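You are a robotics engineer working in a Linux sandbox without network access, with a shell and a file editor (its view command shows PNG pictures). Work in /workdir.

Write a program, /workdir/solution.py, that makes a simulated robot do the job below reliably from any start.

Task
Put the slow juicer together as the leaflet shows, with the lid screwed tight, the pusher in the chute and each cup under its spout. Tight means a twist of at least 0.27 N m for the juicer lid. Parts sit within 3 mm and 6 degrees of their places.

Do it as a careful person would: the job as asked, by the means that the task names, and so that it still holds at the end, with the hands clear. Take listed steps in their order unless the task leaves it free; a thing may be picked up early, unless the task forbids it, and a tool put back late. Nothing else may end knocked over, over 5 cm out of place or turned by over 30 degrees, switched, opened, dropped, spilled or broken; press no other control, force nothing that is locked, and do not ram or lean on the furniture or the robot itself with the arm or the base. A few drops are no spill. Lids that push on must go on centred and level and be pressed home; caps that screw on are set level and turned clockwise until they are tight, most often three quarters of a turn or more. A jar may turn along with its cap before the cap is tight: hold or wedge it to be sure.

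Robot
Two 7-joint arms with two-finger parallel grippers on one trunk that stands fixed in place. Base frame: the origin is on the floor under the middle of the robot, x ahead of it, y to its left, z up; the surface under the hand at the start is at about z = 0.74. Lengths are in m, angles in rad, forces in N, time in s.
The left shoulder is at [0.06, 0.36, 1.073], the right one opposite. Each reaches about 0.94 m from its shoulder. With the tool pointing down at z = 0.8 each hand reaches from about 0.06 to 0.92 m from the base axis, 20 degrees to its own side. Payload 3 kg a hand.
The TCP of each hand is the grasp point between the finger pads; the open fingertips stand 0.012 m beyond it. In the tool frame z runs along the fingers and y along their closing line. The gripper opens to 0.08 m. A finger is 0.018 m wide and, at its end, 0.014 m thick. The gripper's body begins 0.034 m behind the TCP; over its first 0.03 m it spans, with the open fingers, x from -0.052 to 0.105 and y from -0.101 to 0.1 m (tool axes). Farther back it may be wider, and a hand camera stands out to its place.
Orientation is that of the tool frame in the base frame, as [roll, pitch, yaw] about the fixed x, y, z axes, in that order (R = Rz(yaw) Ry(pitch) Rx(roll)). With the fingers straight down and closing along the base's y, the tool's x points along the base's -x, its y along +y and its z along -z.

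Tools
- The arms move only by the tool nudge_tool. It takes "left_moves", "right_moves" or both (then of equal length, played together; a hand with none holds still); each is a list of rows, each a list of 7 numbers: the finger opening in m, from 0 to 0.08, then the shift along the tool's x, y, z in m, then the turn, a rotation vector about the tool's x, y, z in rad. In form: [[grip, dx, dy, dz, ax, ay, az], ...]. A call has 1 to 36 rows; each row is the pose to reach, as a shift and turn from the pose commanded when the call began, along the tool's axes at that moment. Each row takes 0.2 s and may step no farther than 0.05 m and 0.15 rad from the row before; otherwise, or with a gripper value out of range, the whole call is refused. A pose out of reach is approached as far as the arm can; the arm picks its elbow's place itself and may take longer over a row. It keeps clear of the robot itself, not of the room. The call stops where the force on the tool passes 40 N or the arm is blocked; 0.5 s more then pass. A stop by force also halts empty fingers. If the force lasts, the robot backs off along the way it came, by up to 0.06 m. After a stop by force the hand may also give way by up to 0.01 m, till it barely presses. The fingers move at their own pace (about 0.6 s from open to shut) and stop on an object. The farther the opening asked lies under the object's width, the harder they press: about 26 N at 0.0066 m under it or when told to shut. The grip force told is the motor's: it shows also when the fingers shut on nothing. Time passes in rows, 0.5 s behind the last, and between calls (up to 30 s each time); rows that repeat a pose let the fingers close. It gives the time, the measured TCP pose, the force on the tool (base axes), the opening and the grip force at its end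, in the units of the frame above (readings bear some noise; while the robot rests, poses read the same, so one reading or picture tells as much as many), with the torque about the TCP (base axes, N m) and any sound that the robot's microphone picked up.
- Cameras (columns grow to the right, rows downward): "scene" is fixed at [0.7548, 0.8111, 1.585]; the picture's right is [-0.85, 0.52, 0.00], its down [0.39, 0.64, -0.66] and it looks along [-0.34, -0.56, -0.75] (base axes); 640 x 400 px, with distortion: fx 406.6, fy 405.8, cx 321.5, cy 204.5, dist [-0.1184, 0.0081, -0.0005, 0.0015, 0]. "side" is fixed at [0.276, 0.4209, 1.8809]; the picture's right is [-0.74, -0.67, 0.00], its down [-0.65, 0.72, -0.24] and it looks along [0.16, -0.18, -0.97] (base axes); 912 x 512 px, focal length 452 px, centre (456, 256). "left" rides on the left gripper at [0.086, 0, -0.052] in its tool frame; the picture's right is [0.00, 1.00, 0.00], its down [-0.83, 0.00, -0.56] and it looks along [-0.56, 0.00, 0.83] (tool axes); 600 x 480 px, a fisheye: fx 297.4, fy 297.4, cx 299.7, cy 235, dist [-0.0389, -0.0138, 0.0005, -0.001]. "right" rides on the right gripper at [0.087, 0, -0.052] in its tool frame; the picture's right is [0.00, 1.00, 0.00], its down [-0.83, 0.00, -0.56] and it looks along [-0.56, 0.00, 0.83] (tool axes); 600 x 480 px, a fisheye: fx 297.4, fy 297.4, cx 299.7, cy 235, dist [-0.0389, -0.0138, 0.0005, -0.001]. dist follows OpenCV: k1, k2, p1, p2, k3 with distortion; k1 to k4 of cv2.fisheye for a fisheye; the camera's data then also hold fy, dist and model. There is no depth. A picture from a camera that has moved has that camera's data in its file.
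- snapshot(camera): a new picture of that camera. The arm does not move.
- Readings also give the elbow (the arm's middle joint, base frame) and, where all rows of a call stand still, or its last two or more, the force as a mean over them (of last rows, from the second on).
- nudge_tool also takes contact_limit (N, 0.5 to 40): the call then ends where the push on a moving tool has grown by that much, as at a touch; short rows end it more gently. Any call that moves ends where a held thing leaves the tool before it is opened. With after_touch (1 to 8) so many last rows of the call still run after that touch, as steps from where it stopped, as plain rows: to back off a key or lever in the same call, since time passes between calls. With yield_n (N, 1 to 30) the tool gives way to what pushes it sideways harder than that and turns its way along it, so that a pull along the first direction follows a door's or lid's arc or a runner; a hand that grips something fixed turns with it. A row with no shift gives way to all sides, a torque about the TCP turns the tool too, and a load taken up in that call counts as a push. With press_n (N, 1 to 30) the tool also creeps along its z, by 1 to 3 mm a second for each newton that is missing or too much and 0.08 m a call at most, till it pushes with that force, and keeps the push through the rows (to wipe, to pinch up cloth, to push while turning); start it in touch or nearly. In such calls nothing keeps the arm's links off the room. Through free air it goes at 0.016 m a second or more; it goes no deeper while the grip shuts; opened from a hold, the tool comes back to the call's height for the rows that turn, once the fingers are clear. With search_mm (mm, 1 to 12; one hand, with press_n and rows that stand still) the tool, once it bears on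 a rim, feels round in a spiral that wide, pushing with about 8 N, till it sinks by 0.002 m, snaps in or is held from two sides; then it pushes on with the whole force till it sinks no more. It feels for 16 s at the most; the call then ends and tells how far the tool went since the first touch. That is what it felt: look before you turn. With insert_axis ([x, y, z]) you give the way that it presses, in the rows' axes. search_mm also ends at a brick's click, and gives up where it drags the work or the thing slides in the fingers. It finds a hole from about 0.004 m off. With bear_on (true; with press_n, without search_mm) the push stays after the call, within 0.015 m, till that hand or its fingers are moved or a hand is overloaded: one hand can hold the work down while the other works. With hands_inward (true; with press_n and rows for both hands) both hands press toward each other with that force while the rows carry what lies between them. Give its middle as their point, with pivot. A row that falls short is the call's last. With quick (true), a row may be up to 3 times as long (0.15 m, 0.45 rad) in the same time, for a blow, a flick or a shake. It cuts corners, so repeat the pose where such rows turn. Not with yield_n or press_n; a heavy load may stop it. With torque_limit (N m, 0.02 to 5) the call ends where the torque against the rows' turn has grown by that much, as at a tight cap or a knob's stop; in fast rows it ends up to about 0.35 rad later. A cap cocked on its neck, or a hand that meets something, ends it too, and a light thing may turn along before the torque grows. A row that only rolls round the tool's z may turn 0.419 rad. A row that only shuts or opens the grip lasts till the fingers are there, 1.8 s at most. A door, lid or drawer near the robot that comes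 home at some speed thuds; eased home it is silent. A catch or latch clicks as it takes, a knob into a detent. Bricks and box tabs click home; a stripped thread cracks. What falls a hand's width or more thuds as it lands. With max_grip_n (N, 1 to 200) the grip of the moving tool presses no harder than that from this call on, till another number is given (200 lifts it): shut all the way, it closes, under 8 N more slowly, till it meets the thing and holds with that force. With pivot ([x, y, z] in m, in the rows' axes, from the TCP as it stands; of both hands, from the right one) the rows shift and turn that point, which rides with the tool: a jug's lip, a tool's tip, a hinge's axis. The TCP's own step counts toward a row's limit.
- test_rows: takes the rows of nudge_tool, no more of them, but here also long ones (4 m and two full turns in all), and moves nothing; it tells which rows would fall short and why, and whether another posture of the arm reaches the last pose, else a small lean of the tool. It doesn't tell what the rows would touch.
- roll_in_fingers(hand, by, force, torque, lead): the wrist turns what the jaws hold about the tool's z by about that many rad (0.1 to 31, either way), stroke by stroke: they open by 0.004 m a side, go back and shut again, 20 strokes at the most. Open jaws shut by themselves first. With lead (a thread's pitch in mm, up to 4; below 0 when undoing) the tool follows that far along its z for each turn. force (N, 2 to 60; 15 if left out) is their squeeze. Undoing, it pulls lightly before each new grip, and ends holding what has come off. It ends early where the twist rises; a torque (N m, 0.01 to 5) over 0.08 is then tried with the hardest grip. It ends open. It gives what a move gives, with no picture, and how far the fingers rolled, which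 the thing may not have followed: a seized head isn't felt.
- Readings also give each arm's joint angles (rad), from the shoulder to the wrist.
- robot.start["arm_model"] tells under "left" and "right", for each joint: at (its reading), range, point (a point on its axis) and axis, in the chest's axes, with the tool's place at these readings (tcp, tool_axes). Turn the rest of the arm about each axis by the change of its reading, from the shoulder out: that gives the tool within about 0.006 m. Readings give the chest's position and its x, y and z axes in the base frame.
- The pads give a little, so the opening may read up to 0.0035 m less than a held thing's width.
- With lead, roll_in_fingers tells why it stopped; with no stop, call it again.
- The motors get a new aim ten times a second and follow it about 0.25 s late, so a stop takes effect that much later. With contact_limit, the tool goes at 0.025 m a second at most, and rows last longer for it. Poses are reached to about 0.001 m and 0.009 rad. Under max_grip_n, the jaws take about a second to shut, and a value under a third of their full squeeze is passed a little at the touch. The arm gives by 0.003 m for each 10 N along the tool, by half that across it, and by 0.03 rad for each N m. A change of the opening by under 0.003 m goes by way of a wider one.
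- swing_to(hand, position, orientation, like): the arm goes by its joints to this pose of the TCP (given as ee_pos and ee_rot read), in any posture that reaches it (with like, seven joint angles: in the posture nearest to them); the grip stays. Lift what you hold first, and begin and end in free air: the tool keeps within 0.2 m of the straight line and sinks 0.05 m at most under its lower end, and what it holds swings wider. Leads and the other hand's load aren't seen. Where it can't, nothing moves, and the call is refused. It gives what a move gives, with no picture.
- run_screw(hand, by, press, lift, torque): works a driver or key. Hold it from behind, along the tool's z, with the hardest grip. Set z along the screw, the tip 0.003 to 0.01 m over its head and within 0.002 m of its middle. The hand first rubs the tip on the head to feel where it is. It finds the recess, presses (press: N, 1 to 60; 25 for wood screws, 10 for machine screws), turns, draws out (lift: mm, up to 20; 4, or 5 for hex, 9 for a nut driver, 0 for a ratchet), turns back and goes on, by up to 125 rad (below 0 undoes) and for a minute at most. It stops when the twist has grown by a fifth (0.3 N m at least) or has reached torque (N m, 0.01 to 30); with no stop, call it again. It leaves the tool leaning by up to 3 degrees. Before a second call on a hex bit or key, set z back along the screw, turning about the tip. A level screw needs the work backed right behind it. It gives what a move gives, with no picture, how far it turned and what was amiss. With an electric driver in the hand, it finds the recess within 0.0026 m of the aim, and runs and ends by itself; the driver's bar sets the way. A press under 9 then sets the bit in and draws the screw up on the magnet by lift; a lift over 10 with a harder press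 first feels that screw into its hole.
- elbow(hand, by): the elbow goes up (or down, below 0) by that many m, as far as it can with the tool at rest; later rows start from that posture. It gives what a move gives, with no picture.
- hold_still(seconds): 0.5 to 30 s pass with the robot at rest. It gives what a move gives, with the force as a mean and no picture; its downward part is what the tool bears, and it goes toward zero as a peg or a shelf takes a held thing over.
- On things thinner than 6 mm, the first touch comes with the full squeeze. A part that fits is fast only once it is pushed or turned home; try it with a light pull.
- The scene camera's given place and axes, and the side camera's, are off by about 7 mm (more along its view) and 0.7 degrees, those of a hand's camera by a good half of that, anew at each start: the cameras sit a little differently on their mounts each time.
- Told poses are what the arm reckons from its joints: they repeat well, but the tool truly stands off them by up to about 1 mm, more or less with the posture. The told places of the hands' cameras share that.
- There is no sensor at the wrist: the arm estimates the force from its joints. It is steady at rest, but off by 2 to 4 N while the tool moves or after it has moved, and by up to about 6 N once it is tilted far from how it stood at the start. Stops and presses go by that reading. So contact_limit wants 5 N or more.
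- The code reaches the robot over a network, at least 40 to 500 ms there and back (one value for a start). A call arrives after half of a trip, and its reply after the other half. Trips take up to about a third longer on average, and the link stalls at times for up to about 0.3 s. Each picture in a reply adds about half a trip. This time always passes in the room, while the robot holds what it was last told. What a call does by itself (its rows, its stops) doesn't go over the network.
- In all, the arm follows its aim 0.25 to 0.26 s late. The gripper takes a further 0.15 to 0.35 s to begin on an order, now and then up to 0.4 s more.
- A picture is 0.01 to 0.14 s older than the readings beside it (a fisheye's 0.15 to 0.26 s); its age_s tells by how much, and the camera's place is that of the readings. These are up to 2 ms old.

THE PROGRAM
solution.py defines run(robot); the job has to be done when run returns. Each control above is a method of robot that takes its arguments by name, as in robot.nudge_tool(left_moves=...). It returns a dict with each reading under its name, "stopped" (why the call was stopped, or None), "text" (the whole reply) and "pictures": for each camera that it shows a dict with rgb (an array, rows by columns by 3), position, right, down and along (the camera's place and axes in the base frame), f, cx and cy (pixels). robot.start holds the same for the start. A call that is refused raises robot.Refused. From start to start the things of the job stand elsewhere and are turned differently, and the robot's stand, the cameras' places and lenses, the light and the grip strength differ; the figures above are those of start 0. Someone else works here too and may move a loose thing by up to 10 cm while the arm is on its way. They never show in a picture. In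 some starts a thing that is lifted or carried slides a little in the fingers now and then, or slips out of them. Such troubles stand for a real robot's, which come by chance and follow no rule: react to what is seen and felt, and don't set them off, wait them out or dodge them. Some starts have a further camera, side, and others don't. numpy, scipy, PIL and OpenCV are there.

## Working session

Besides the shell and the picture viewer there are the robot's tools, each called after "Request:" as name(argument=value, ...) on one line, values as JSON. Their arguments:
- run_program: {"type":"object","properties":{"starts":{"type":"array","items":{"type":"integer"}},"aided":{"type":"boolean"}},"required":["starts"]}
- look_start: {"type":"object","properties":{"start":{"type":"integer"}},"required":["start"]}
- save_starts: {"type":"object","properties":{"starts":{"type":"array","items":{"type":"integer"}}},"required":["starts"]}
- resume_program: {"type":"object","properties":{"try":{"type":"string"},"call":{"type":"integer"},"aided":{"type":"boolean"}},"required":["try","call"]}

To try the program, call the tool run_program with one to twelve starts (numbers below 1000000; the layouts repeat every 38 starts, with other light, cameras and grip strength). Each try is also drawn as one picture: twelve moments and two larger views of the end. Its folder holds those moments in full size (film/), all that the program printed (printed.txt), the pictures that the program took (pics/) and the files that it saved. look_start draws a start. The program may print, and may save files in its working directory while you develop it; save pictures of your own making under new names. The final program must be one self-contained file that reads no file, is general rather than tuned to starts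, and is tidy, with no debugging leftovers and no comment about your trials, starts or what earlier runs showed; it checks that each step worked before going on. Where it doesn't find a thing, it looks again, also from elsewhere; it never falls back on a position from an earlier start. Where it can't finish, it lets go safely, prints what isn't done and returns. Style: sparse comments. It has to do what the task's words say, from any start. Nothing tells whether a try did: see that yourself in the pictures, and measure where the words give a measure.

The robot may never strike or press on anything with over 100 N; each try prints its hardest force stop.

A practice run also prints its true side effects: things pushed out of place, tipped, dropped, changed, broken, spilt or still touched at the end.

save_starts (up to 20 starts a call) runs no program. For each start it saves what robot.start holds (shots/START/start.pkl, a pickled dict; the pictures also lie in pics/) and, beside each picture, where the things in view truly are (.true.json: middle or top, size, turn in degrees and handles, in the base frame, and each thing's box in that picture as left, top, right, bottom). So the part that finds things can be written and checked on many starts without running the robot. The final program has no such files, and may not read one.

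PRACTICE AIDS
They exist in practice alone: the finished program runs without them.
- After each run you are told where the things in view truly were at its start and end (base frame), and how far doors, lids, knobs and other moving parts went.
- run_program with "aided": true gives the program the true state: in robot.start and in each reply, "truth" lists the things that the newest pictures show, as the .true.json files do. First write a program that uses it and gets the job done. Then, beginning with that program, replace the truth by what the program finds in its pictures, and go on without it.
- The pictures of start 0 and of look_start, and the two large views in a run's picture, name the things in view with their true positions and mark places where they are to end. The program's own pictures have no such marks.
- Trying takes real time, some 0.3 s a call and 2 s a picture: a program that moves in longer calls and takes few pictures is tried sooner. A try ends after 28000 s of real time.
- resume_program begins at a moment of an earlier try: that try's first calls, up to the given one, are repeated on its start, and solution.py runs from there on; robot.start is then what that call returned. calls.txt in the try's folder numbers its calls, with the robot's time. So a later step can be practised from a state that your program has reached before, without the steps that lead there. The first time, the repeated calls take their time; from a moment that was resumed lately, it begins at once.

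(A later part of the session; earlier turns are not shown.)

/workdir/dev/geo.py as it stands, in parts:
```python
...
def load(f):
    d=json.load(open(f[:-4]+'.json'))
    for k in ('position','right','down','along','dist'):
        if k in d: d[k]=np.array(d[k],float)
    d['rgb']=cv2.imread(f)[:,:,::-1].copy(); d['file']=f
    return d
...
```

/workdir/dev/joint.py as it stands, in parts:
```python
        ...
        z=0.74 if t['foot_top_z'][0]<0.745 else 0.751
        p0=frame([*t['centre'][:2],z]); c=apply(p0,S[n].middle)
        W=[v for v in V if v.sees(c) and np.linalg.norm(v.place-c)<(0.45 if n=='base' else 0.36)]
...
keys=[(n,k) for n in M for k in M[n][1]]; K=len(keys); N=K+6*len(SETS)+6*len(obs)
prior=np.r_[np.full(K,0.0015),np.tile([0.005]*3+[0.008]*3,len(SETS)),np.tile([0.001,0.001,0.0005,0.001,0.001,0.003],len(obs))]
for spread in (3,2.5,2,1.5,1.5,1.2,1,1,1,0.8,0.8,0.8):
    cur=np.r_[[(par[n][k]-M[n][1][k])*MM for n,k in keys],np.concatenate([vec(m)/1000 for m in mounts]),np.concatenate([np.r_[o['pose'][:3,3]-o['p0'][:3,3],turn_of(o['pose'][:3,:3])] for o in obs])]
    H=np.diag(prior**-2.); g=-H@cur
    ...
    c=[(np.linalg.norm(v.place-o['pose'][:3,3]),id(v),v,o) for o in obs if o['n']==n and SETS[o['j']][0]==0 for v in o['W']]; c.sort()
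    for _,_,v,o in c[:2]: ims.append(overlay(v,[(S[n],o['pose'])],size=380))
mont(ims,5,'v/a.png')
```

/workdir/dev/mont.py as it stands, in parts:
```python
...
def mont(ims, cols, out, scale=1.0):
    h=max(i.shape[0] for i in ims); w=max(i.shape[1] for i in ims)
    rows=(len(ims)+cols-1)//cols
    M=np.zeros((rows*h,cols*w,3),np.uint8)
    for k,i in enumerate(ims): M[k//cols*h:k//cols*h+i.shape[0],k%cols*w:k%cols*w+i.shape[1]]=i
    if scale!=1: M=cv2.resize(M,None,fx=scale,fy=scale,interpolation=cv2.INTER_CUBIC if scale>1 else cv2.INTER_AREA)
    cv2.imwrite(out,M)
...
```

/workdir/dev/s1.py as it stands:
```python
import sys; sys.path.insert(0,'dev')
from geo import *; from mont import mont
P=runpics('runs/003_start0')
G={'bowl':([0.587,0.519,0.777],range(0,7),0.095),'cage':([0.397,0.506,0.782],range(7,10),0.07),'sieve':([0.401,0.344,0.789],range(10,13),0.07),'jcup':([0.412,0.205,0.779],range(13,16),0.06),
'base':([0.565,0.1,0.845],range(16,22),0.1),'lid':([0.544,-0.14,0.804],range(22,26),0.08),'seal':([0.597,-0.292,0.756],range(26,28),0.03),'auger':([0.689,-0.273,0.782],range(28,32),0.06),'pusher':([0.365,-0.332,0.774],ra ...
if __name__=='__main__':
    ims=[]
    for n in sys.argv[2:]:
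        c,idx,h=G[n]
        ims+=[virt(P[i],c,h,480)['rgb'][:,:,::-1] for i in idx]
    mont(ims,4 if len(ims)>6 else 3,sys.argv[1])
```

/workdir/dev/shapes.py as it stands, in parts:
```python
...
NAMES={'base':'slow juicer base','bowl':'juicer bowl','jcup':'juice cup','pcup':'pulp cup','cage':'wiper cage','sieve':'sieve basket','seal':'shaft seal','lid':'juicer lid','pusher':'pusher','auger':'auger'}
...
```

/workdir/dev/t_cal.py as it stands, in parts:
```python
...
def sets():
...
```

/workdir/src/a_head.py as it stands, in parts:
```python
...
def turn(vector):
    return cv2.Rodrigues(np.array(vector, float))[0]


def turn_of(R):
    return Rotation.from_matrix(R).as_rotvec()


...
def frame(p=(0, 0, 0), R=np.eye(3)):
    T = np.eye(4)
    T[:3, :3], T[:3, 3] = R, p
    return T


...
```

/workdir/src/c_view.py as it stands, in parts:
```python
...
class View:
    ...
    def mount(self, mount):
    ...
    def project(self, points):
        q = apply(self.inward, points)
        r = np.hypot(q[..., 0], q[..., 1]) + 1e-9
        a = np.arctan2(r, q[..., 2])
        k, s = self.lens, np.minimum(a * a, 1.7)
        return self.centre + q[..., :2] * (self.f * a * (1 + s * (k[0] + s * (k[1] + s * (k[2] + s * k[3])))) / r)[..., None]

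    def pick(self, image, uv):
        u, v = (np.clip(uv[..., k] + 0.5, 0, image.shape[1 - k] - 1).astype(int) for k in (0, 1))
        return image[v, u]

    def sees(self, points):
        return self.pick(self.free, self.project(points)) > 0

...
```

View /workdir/v/a.png

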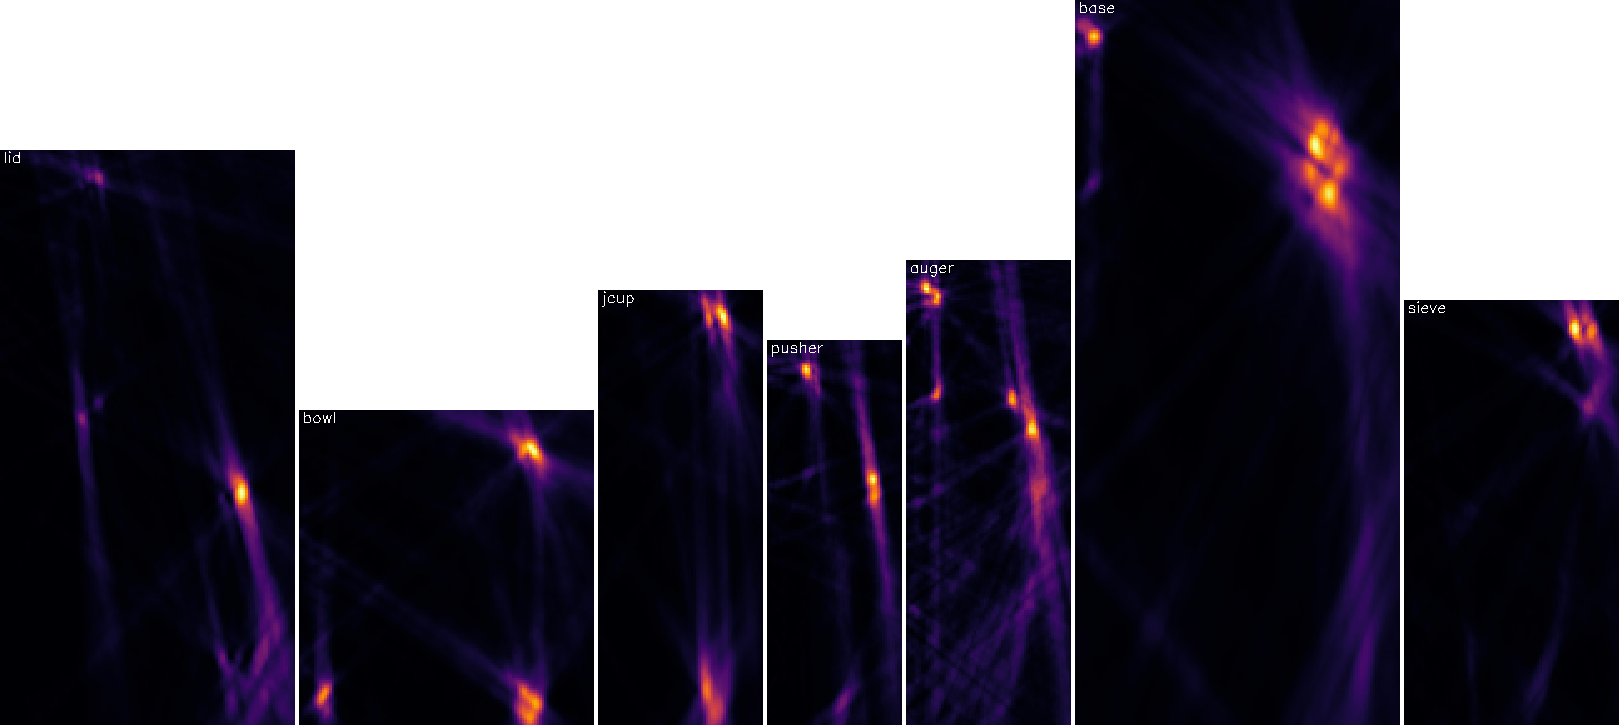

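```bash
cd /workdir; python3 - <<'E'
import re
s=open('dev/shapes.py').read()
a=s.index("M={"); b=s.index("NAMES=")
s=s[:a]+'''M={
'base':(dict(polys=[[(0,'pz'),('B','pz'),('T','a'),('T','b'),('t','b'),('t','a'),('s','a'),('s','sz'),('s2',137),(0,137)]],boxes=[('-px','px','-py','py',0,'pz')],rings=[('cy','cr','cz'),('-cy','cr','cz')]),dict(pz=6,B=60,T=55,t=51,a=105,b=113,s=6.4,sz=134,s2=4,px=64,py=128,cy=93,cr=29,cz=7)),
'bowl':(dict(polys=[[(0,0),('R',0),('R',52),(0,52)]],rings=[(0,'h','f')],boxes=[('p0','p1','-pw','pw','pa','pb'),('-j1','-j0','-jw','jw','ja','jb')],clear=True),dict(h=7.5,R=50,f=2.5,p0=48,p1=84,pw=12,pa=3,pb=20,j0=48,j1=84,jw=8,ja=2,jb=14)),
'jcup':(dict(polys=[[(0,0),('Rb',0),('R',78),(0,78)]],clear=True),dict(R=28,Rb=27)),
'pcup':(dict(polys=[[(0,0),('Rb',0),('R',78),('r',78),(24,4),(0,4)]]),dict(R=28,r=25,Rb=27)),
'cage':(dict(polys=[[('r','a'),('R','a'),('R',62),('r',62)],[('r',0),('R',0),('R','b'),('r','b')]],boxes=[('u','U','-w','w','b','a'),('-U','-u','-w','w','b','a'),('-w','w','u','U','b','a'),('-w','w','-U','-u','b','a')]),dict(R=46,r=42,a=52,b=8,u=42,U=46,w=4)),
'sieve':(dict(polys=[[(0,0),('Rb',0),('R2','a'),('R','a'),('R',76),('r',76),(25,3),(0,3)]]),dict(R=40.5,r=37,Rb=29,R2=40,a=62)),
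'seal':(dict(polys=[[('r',0),('R',0),('R',10),('r',10)]],pitch=1.5),dict(R=16,r=7.5)),
'lid':(dict(polys=[[(0,0),('R',0),('R','g'),('R2','g2'),('R3','a'),('C','b'),('C',106),(0,106)]],rings=[(0,'c','b2')],clear=True),dict(g=10,g2=12,R=54.5,R2=51.5,R3=51,a=43,C=22.5,c=19.3,b=62,b2=58)),
'pusher':(dict(polys=[[(0,0),('B0',0),('B','a'),('R','a'),('R','b'),('k','b2'),('K','c'),('K2',68),(0,68)]],pitch=2),dict(B0=17.5,B=18,a=42,R=24,b=46,b2=48,k=11,K=12,c=65,K2=10.5)),
'auger':(dict(polys=[[(0,0),('B',0),('R','a'),('R2','b'),('S','c'),('S',84),(0,84)]],pitch=2),dict(B=21.2,R=28,a=56,R2=24,b=62,S=9,c=63)),
}
'''+s[b:]
open('dev/shapes.py','w').write(s)
s=open('dev/joint.py').read()
s=s.replace("p0=frame([*t['centre'][:2],z]);","p0=frame([*t['centre'][:2],z],turn([0,0,np.radians(t['yaw'])*(n in('bowl','cage'))]));")
s=s.replace("turn_of(o['pose'][:3,:3])]","turn_of(o['pose'][:3,:3]@o['p0'][:3,:3].T)]").replace("0.001,0.001,0.003]","0.001,0.001,0.008]").replace("[0.001,0.001,0.0005,","[0.001,0.001,0.0003,")
s=s.replace("    for _,_,v,o in c[:2]:","    for _,_,v,o in c[:dict(bowl=6,lid=3,cage=2).get(n,1)]:").replace("size=380","size=400").replace("mont(ims,5","mont(ims,5")
open('dev/joint.py','w').write(s)
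E
time python3 dev/joint.py
```

```text
{'base': 108, 'bowl': 11, 'jcup': 41, 'pcup': 35, 'cage': 11, 'sieve': 52, 'seal': 23, 'lid': 51, 'pusher': 8, 'auger': 7}
base {'pz': 5.6, 'B': 60.0, 'T': 54.9, 't': 50.9, 'a': 105.0, 'b': 113.3, 's': 6.4, 'sz': 134.0, 's2': 4.3, 'px': 63.5, 'py': 127.6, 'cy': 93.0, 'cr': 28.8, 'cz': 6.6}
bowl {'h': 7.6, 'R': 49.7, 'f': 3.4, 'p0': 49.1, 'p1': 83.7, 'pw': 14.1, 'pa': 0.9, 'pb': 15.8, 'j0': 49.2, 'j1': 83.9, 'jw': 9.9, 'ja': 0.0, 'jb': 14.7}
jcup {'R': 27.9, 'Rb': 26.9}
pcup {'R': 27.9, 'r': 24.7, 'Rb': 27.1}
cage {'R': 45.8, 'r': 41.7, 'a': 51.9, 'b': 7.9, 'u': 42.1, 'U': 44.5, 'w': 4.7}
sieve {'R': 40.3, 'r': 36.8, 'Rb': 28.8, 'R2': 40.2, 'a': 61.7}
seal {'R': 15.8, 'r': 7.5}
lid {'g': 0.7, 'g2': 1.6, 'R': 54.6, 'R2': 55.0, 'R3': 51.1, 'a': 43.0, 'C': 22.6, 'c': 19.2, 'b': 61.0, 'b2': 57.4}
pusher {'B0': 17.3, 'B': 18.2, 'a': 42.2, 'R': 23.8, 'b': 45.8, 'b2': 47.3, 'k': 11.1, 'K': 11.0, 'c': 67.5, 'K2': 10.6}
auger {'B': 21.1, 'R': 27.8, 'a': 56.4, 'R2': 23.9, 'b': 62.6, 'S': 8.8, 'c': 63.6}
(0, 'left') [ 0.3 -1.5 -3.3 -2.6  1.2  0.4] base [-1.4 -0.4  0.4] bowl [-0.8 -0.6 -0.5] jcup [-1.4 -0.2  0.2] cage [-1.6 -0.6 -0.3] sieve [-1.5  0.  -0.2] lid [-1.1 -0.9  0.3]
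(0, 'right') [  2.1   5.9   1.9 -10.3   1.2  -1.5] base [-0.7  0.4  0.8] jcup [-0.4  0.2  0.4] seal [-1.3  0.1  0. ] lid [-0.3 -0.5  0.2] pusher [-1.   0.2  0.2] auger [-1.4 -0.2 -0.5]
(1, 'left') [-3.4 -1.6 -9.4  1.5  7.6 -5.8] base [ 1.5 -0.7  0.4] jcup [ 1.5 -0.8 -0.3] pcup [ 2.1 -0.5 -0. ] sieve [ 1.6 -1.5 -0.1] seal [ 1.9 -0.9 -0.3]
(1, 'right') [ 4.5 -2.  -2.   1.4 -4.5 -0.9] base [ 1.2 -1.   0.4] jcup [ 1.1 -0.9  0. ] pcup [ 1.2 -0.8  0.2] sieve [ 1.2 -1.8 -0.1] seal [ 1.2 -1.  -0.2] lid [ 0.5 -1.8  0.1]
(6, 'left') [-0.9 -2.3 -0.2 -7.1  4.2 -2.6] base [-0.5 -1.2  0.5] pcup [-0.6 -1.2  0. ] sieve [-0.2 -1.3 -0. ] lid [-0.3 -1.6 -0.1]
(6, 'right') [ 2.1  0.5  3.9 -2.1  1.7 -5.8] base [-1.1 -1.2  0.5] pcup [-1.6 -0.9  0.1] sieve [-0.6 -0.8 -0.1] lid [-1.5 -1.7  0.1]
(9, 'left') [-3.4 -0.3  7.1  0.4  6.2  4.4] base [-0.6 -1.1  0.4] bowl [-0.6 -0.3 -0.1] pcup [-1.1 -0.9  0.2] sieve [-0.9 -1.1  0. ] lid [-0.8 -1.1  0.3]
(9, 'right') [ 2.2  0.2  4.2 -1.4 -7.  -2.1] base [-1.  -0.7  0.4] jcup [-0.9 -0.5  0. ] pcup [-1.3 -0.6  0.1] sieve [-1.1 -0.7 -0.1] lid [-1.1 -0.9 -0.1]
(10, 'left') [ 2.4  0.6 -1.   4.5  1.7 -0.3] base [ 0.2 -1.1  0.4] sieve [ 0.4 -0.9 -0. ] lid [ 0.3 -0.6  0.1]
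(10, 'right') [-3.4  0.3 -1.3  3.5 -0.7 -9.7] base [-0.9 -0.2  0.6] pcup [-0.4 -0.3 -0.1] sieve [-0.5 -0.7 -0.1] lid [-0.1 -0.4 -0.1]
(13, 'left') [-1.5 -2.6 -0.8 -7.6 -0.6  2.1] base [1.1 0.8 0.4] cage [ 0.7  0.5 -0.2] sieve [ 1.4  1.  -0.3] lid [1.5 0.4 0.1]
(13, 'right') [0.8 3.9 2.8 6.2 1.8 4.4] base [1.1 0.  0.2] jcup [ 1.5  0.3 -0.1] sieve [ 1.7  0.  -0.4] lid [ 1.2 -0.2 -0.2]
real	1m14.385s
user	1m12.209s
sys	0m2.103s
```

View /workdir/v/a.png

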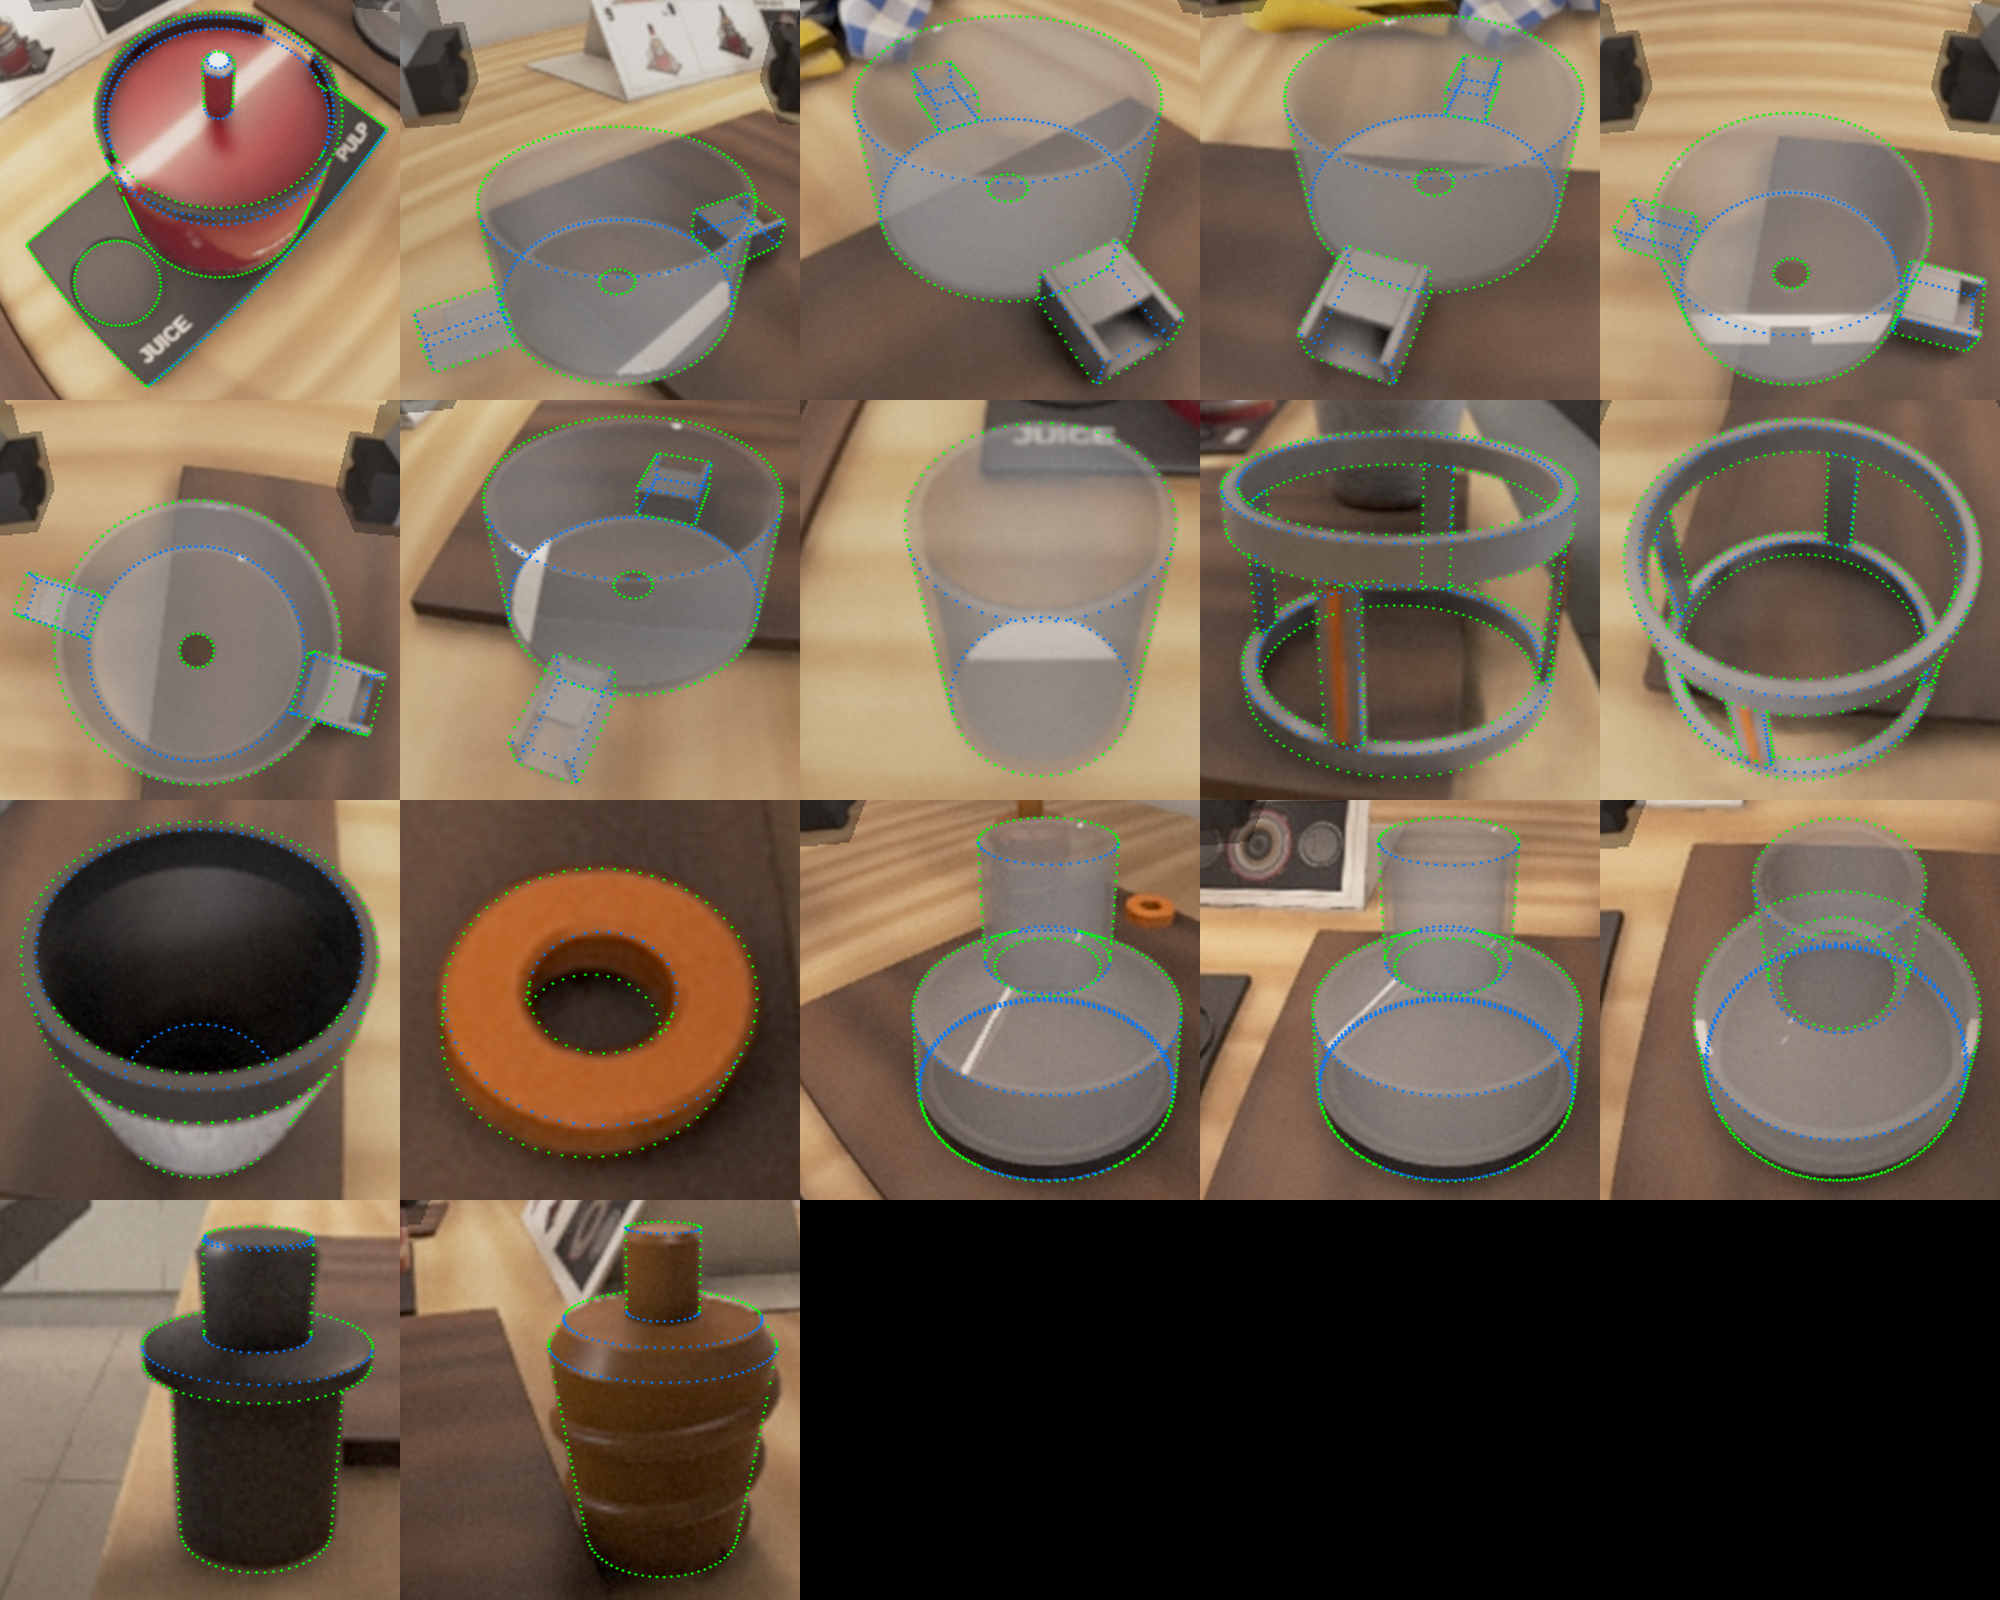

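```bash
cd /workdir; cat > dev/col.py <<'E'
from shapes import *
from t_cal import sets
par,mounts=pickle.load(open('dev/joint.pkl','rb'))
for j,(st,side,b,V,T) in enumerate(sets()):
    out={}
    for v in V[:3]:
        v.mount(mounts[j]); c=v.colour
        g=np.stack(np.meshgrid(np.arange(-.2,.15,.005),np.arange(-.45,.45,.005),[0]),-1).reshape(-1,3)+b
        g=g[v.sees(g)]; w=v.pick(c,v.project(g)); L=w.mean(1); ref=np.median(w[L>np.percentile(L,65)],0)
        out.setdefault('ref',[]).append(np.exp(ref))
        out.setdefault('hand',[]).append(np.median(c[455:470,250:350].reshape(-1,3),0)-ref)
        for n,nm in {**NAMES,'board':'juicer lid board' if side=='right' else 'juicer basket board'}.items():
            if nm not in T or n in('cage','bowl','lid'): continue
            t=T[nm]; p=np.array(t['centre'])
            if n=='seal': q=p+[[.011,0,.004],[-.011,0,.004],[0,.011,.004],[0,-.011,.004]]
            elif n in('jcup','pcup','sieve'): q=p+[[0,0,.03]]+np.random.randn(20,3)*.006
            elif n=='board': q=p+np.random.randn(200,3)*[.08,.08,0]
            else: q=p+np.random.randn(30,3)*.007
            if v.sees(q).all() or (n=='board' and v.sees(q).mean()>.8): out.setdefault(n,[]).append(np.median(v.pick(c,v.project(q)),0)-ref)
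    f=lambda d:'%5.2f %5.2f %5.2f'%(d.mean(),d[0]-d[1],d[1]-d[2])
    print(st,side[0],np.round(np.mean(out.pop('ref'),0)),' | '.join(n+' '+f(np.mean(d,0)) for n,d in out.items()))
E
python3 dev/col.py
```

```text
0 l [201. 164. 118.] hand  0.05 -0.18 -0.32 | base -0.55  0.56 -0.32 | jcup -0.14 -0.02 -0.12 | sieve -2.08 -0.07 -0.26 | board -0.60  0.08 -0.13 | seal -0.29  0.08 -0.16 | auger -0.65  0.25  0.27
0 r [191. 143.  99.] hand -0.17 -0.20 -0.32 | base -0.53  0.43 -0.31 | pcup -1.34 -0.19 -0.31 | seal -0.42  0.40  0.38 | pusher -1.27 -0.18 -0.29 | auger -0.52  0.19  0.11 | board -0.67  0.02 -0.16 | jcup -0.12 -0.04 -0.06 | sieve -1.31 -0.22 -0.30
1 l [220. 193. 153.] hand  0.18 -0.17 -0.31 | base -0.48  0.52 -0.30 | jcup -0.16 -0.03 -0.14 | sieve -1.66 -0.07 -0.18 | seal -0.37  0.32  0.47 | board -0.45  0.08 -0.13 | pcup -1.01 -0.14 -0.28 | pusher -1.47 -0.09 -0.25
1 r [222. 183. 141.] hand -0.10 -0.14 -0.27 | base -0.47  0.41 -0.26 | pcup -1.87 -0.11 -0.26 | seal -0.35  0.33  0.44 | pusher -1.31 -0.09 -0.23 | auger -0.67  0.31  0.31 | board -0.65  0.07 -0.10 | jcup -0.26  0.02 -0.06 | sieve -1.34 -0.02 -0.11
6 l [171. 136. 110.] hand  0.44 -0.24 -0.26 | base -0.59  0.43 -0.20 | sieve -1.66 -0.10 -0.09 | board -0.51  0.02 -0.07 | pcup -1.25 -0.21 -0.24 | seal -0.39  0.37  0.43 | auger -0.70  0.17  0.29
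6 r [178. 141. 117.] hand  0.35 -0.24 -0.28 | base -0.55  0.39 -0.19 | jcup -0.18 -0.14 -0.18 | pcup -1.63 -0.21 -0.25 | seal -0.29  0.36  0.36 | pusher -1.01 -0.19 -0.24 | auger -0.62  0.17  0.26 | board -0.66 -0.01 -0.10 | sieve -1.25 -0.12 -0.15
9 l [207. 181. 145.] hand  0.30 -0.15 -0.22 | base -0.58  0.63 -0.24 | sieve -1.63 -0.06 -0.12 | board -0.60  0.07 -0.05 | auger -0.47  0.25  0.21 | jcup -0.03 -0.15 -0.15 | pcup -1.25 -0.16 -0.18 | seal -0.44  0.36  0.43 | pusher -1.30 -0.13 -0.21
9 r [194. 162. 130.] hand  0.29 -0.20 -0.25 | base -0.52  0.45 -0.20 | jcup -0.26 -0.16 -0.22 | pcup -1.63 -0.18 -0.23 | seal -0.39  0.41  0.46 | pusher -1.17 -0.16 -0.23 | auger -0.39  0.18  0.20 | board -0.65  0.03 -0.05 | sieve -1.32 -0.06 -0.05
10 l [199. 157. 110.] hand  0.15 -0.21 -0.35 | base -0.56  0.53 -0.30 | jcup -0.11 -0.15 -0.20 | pcup -1.06 -0.18 -0.27 | sieve -1.11 -0.09 -0.13 | seal -0.93 -0.17 -0.23
10 r [236. 185. 136.] hand  0.19 -0.20 -0.31 | base -0.51  0.44 -0.25 | jcup -0.04 -0.10 -0.19 | pcup -1.76 -0.19 -0.29 | sieve -1.45 -0.08 -0.17 | seal -0.25  0.30  0.35 | pusher -1.21 -0.16 -0.27 | auger -0.72  0.22  0.22 | board -0.64  0.02 -0.11
13 l [215. 176. 124.] hand  0.13 -0.20 -0.34 | base -0.52  0.55 -0.33 | sieve -1.72 -0.07 -0.20 | board -0.45  0.06 -0.13 | jcup -0.52 -0.12 -0.27 | pcup -0.74 -0.15 -0.30 | seal -0.46  0.03 -0.13
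13 r [203. 164. 116.] hand -0.08 -0.16 -0.30 | base -0.46  0.45 -0.30 | jcup -0.31 -0.04 -0.15 | pcup -1.68 -0.13 -0.29 | seal -0.60  0.40  0.45 | pusher -1.30 -0.15 -0.29 | auger -0.87  0.29  0.33 | board -0.74  0.07 -0.13 | sieve -1.32 -0.10 -0.21
```

```bash
cd /workdir; python3 - <<'E'
import sys; sys.path.insert(0,'dev')
from t_cal import *
for j,(st,side,b,V,T) in enumerate(sets()):
    o=[];o2=[]
    for v in V:
        c=v.colour; g=np.stack(np.meshgrid(np.arange(-.2,.15,.005),np.arange(-.45,.45,.005),[0]),-1).reshape(-1,3)+b
        g=g[v.sees(g)]; w=v.pick(c,v.project(g)); L=w.mean(1); o.append(int(np.exp(np.median(w[L>np.percentile(L,65)],0))[1]))
        w=c[(v.free>0)&(c[...,0]-c[...,2]>0.25)]; L=w.mean(1); o2.append(np.exp(np.median(w[L>np.percentile(L,50)],0)).astype(int).tolist())
    print(st,side[0],o,o2[0],o2[2],o2[4],o2[7])
E
```

```text
0 l [160, 163, 168, 177, 158, 154, 160, 173, 179] [193, 161, 113] [206, 168, 118] [196, 161, 114] [209, 170, 119]
0 r [148, 147, 144, 149, 141, 149, 143, 133, 146] [154, 116, 81] [176, 129, 90] [185, 139, 97] [168, 126, 89]
1 l [192, 200, 188, 177, 172, 193, 181, 188, 206] [230, 209, 162] [224, 199, 152] [220, 194, 148] [215, 191, 148]
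1 r [175, 184, 185, 192, 174, 185, 189, 180, 181] [198, 158, 117] [226, 182, 135] [224, 187, 139] [232, 192, 143]
6 l [141, 137, 129, 129, 136, 146, 145, 144, 152] [198, 163, 127] [177, 141, 107] [184, 144, 109] [193, 152, 117]
6 r [141, 143, 136, 152, 152, 150, 154, 138, 149] [162, 129, 105] [175, 136, 107] [202, 158, 124] [186, 145, 113]
9 l [179, 181, 177, 172, 177, 178, 178, 154, 174] [217, 190, 140] [213, 183, 135] [211, 181, 133] [188, 161, 119]
9 r [156, 169, 161, 178, 168, 148, 166, 171, 169] [177, 146, 110] [197, 160, 117] [209, 175, 127] [209, 176, 128]
10 l [166, 156, 147, 149, 134, 140, 136, 142, 157] [215, 176, 125] [200, 162, 114] [184, 148, 98] [178, 143, 98]
10 r [171, 182, 191, 201, 193, 185, 178, 176, 202] [221, 170, 122] [236, 187, 132] [248, 200, 140] [242, 196, 134]
13 l [178, 175, 173, 175, 168, 188, 168, 186, 186] [231, 195, 137] [217, 181, 124] [217, 180, 123] [229, 193, 134]
13 r [167, 166, 162, 164, 148, 156, 154, 163, 156] [180, 141, 100] [197, 158, 110] [189, 156, 111] [204, 166, 114]
```

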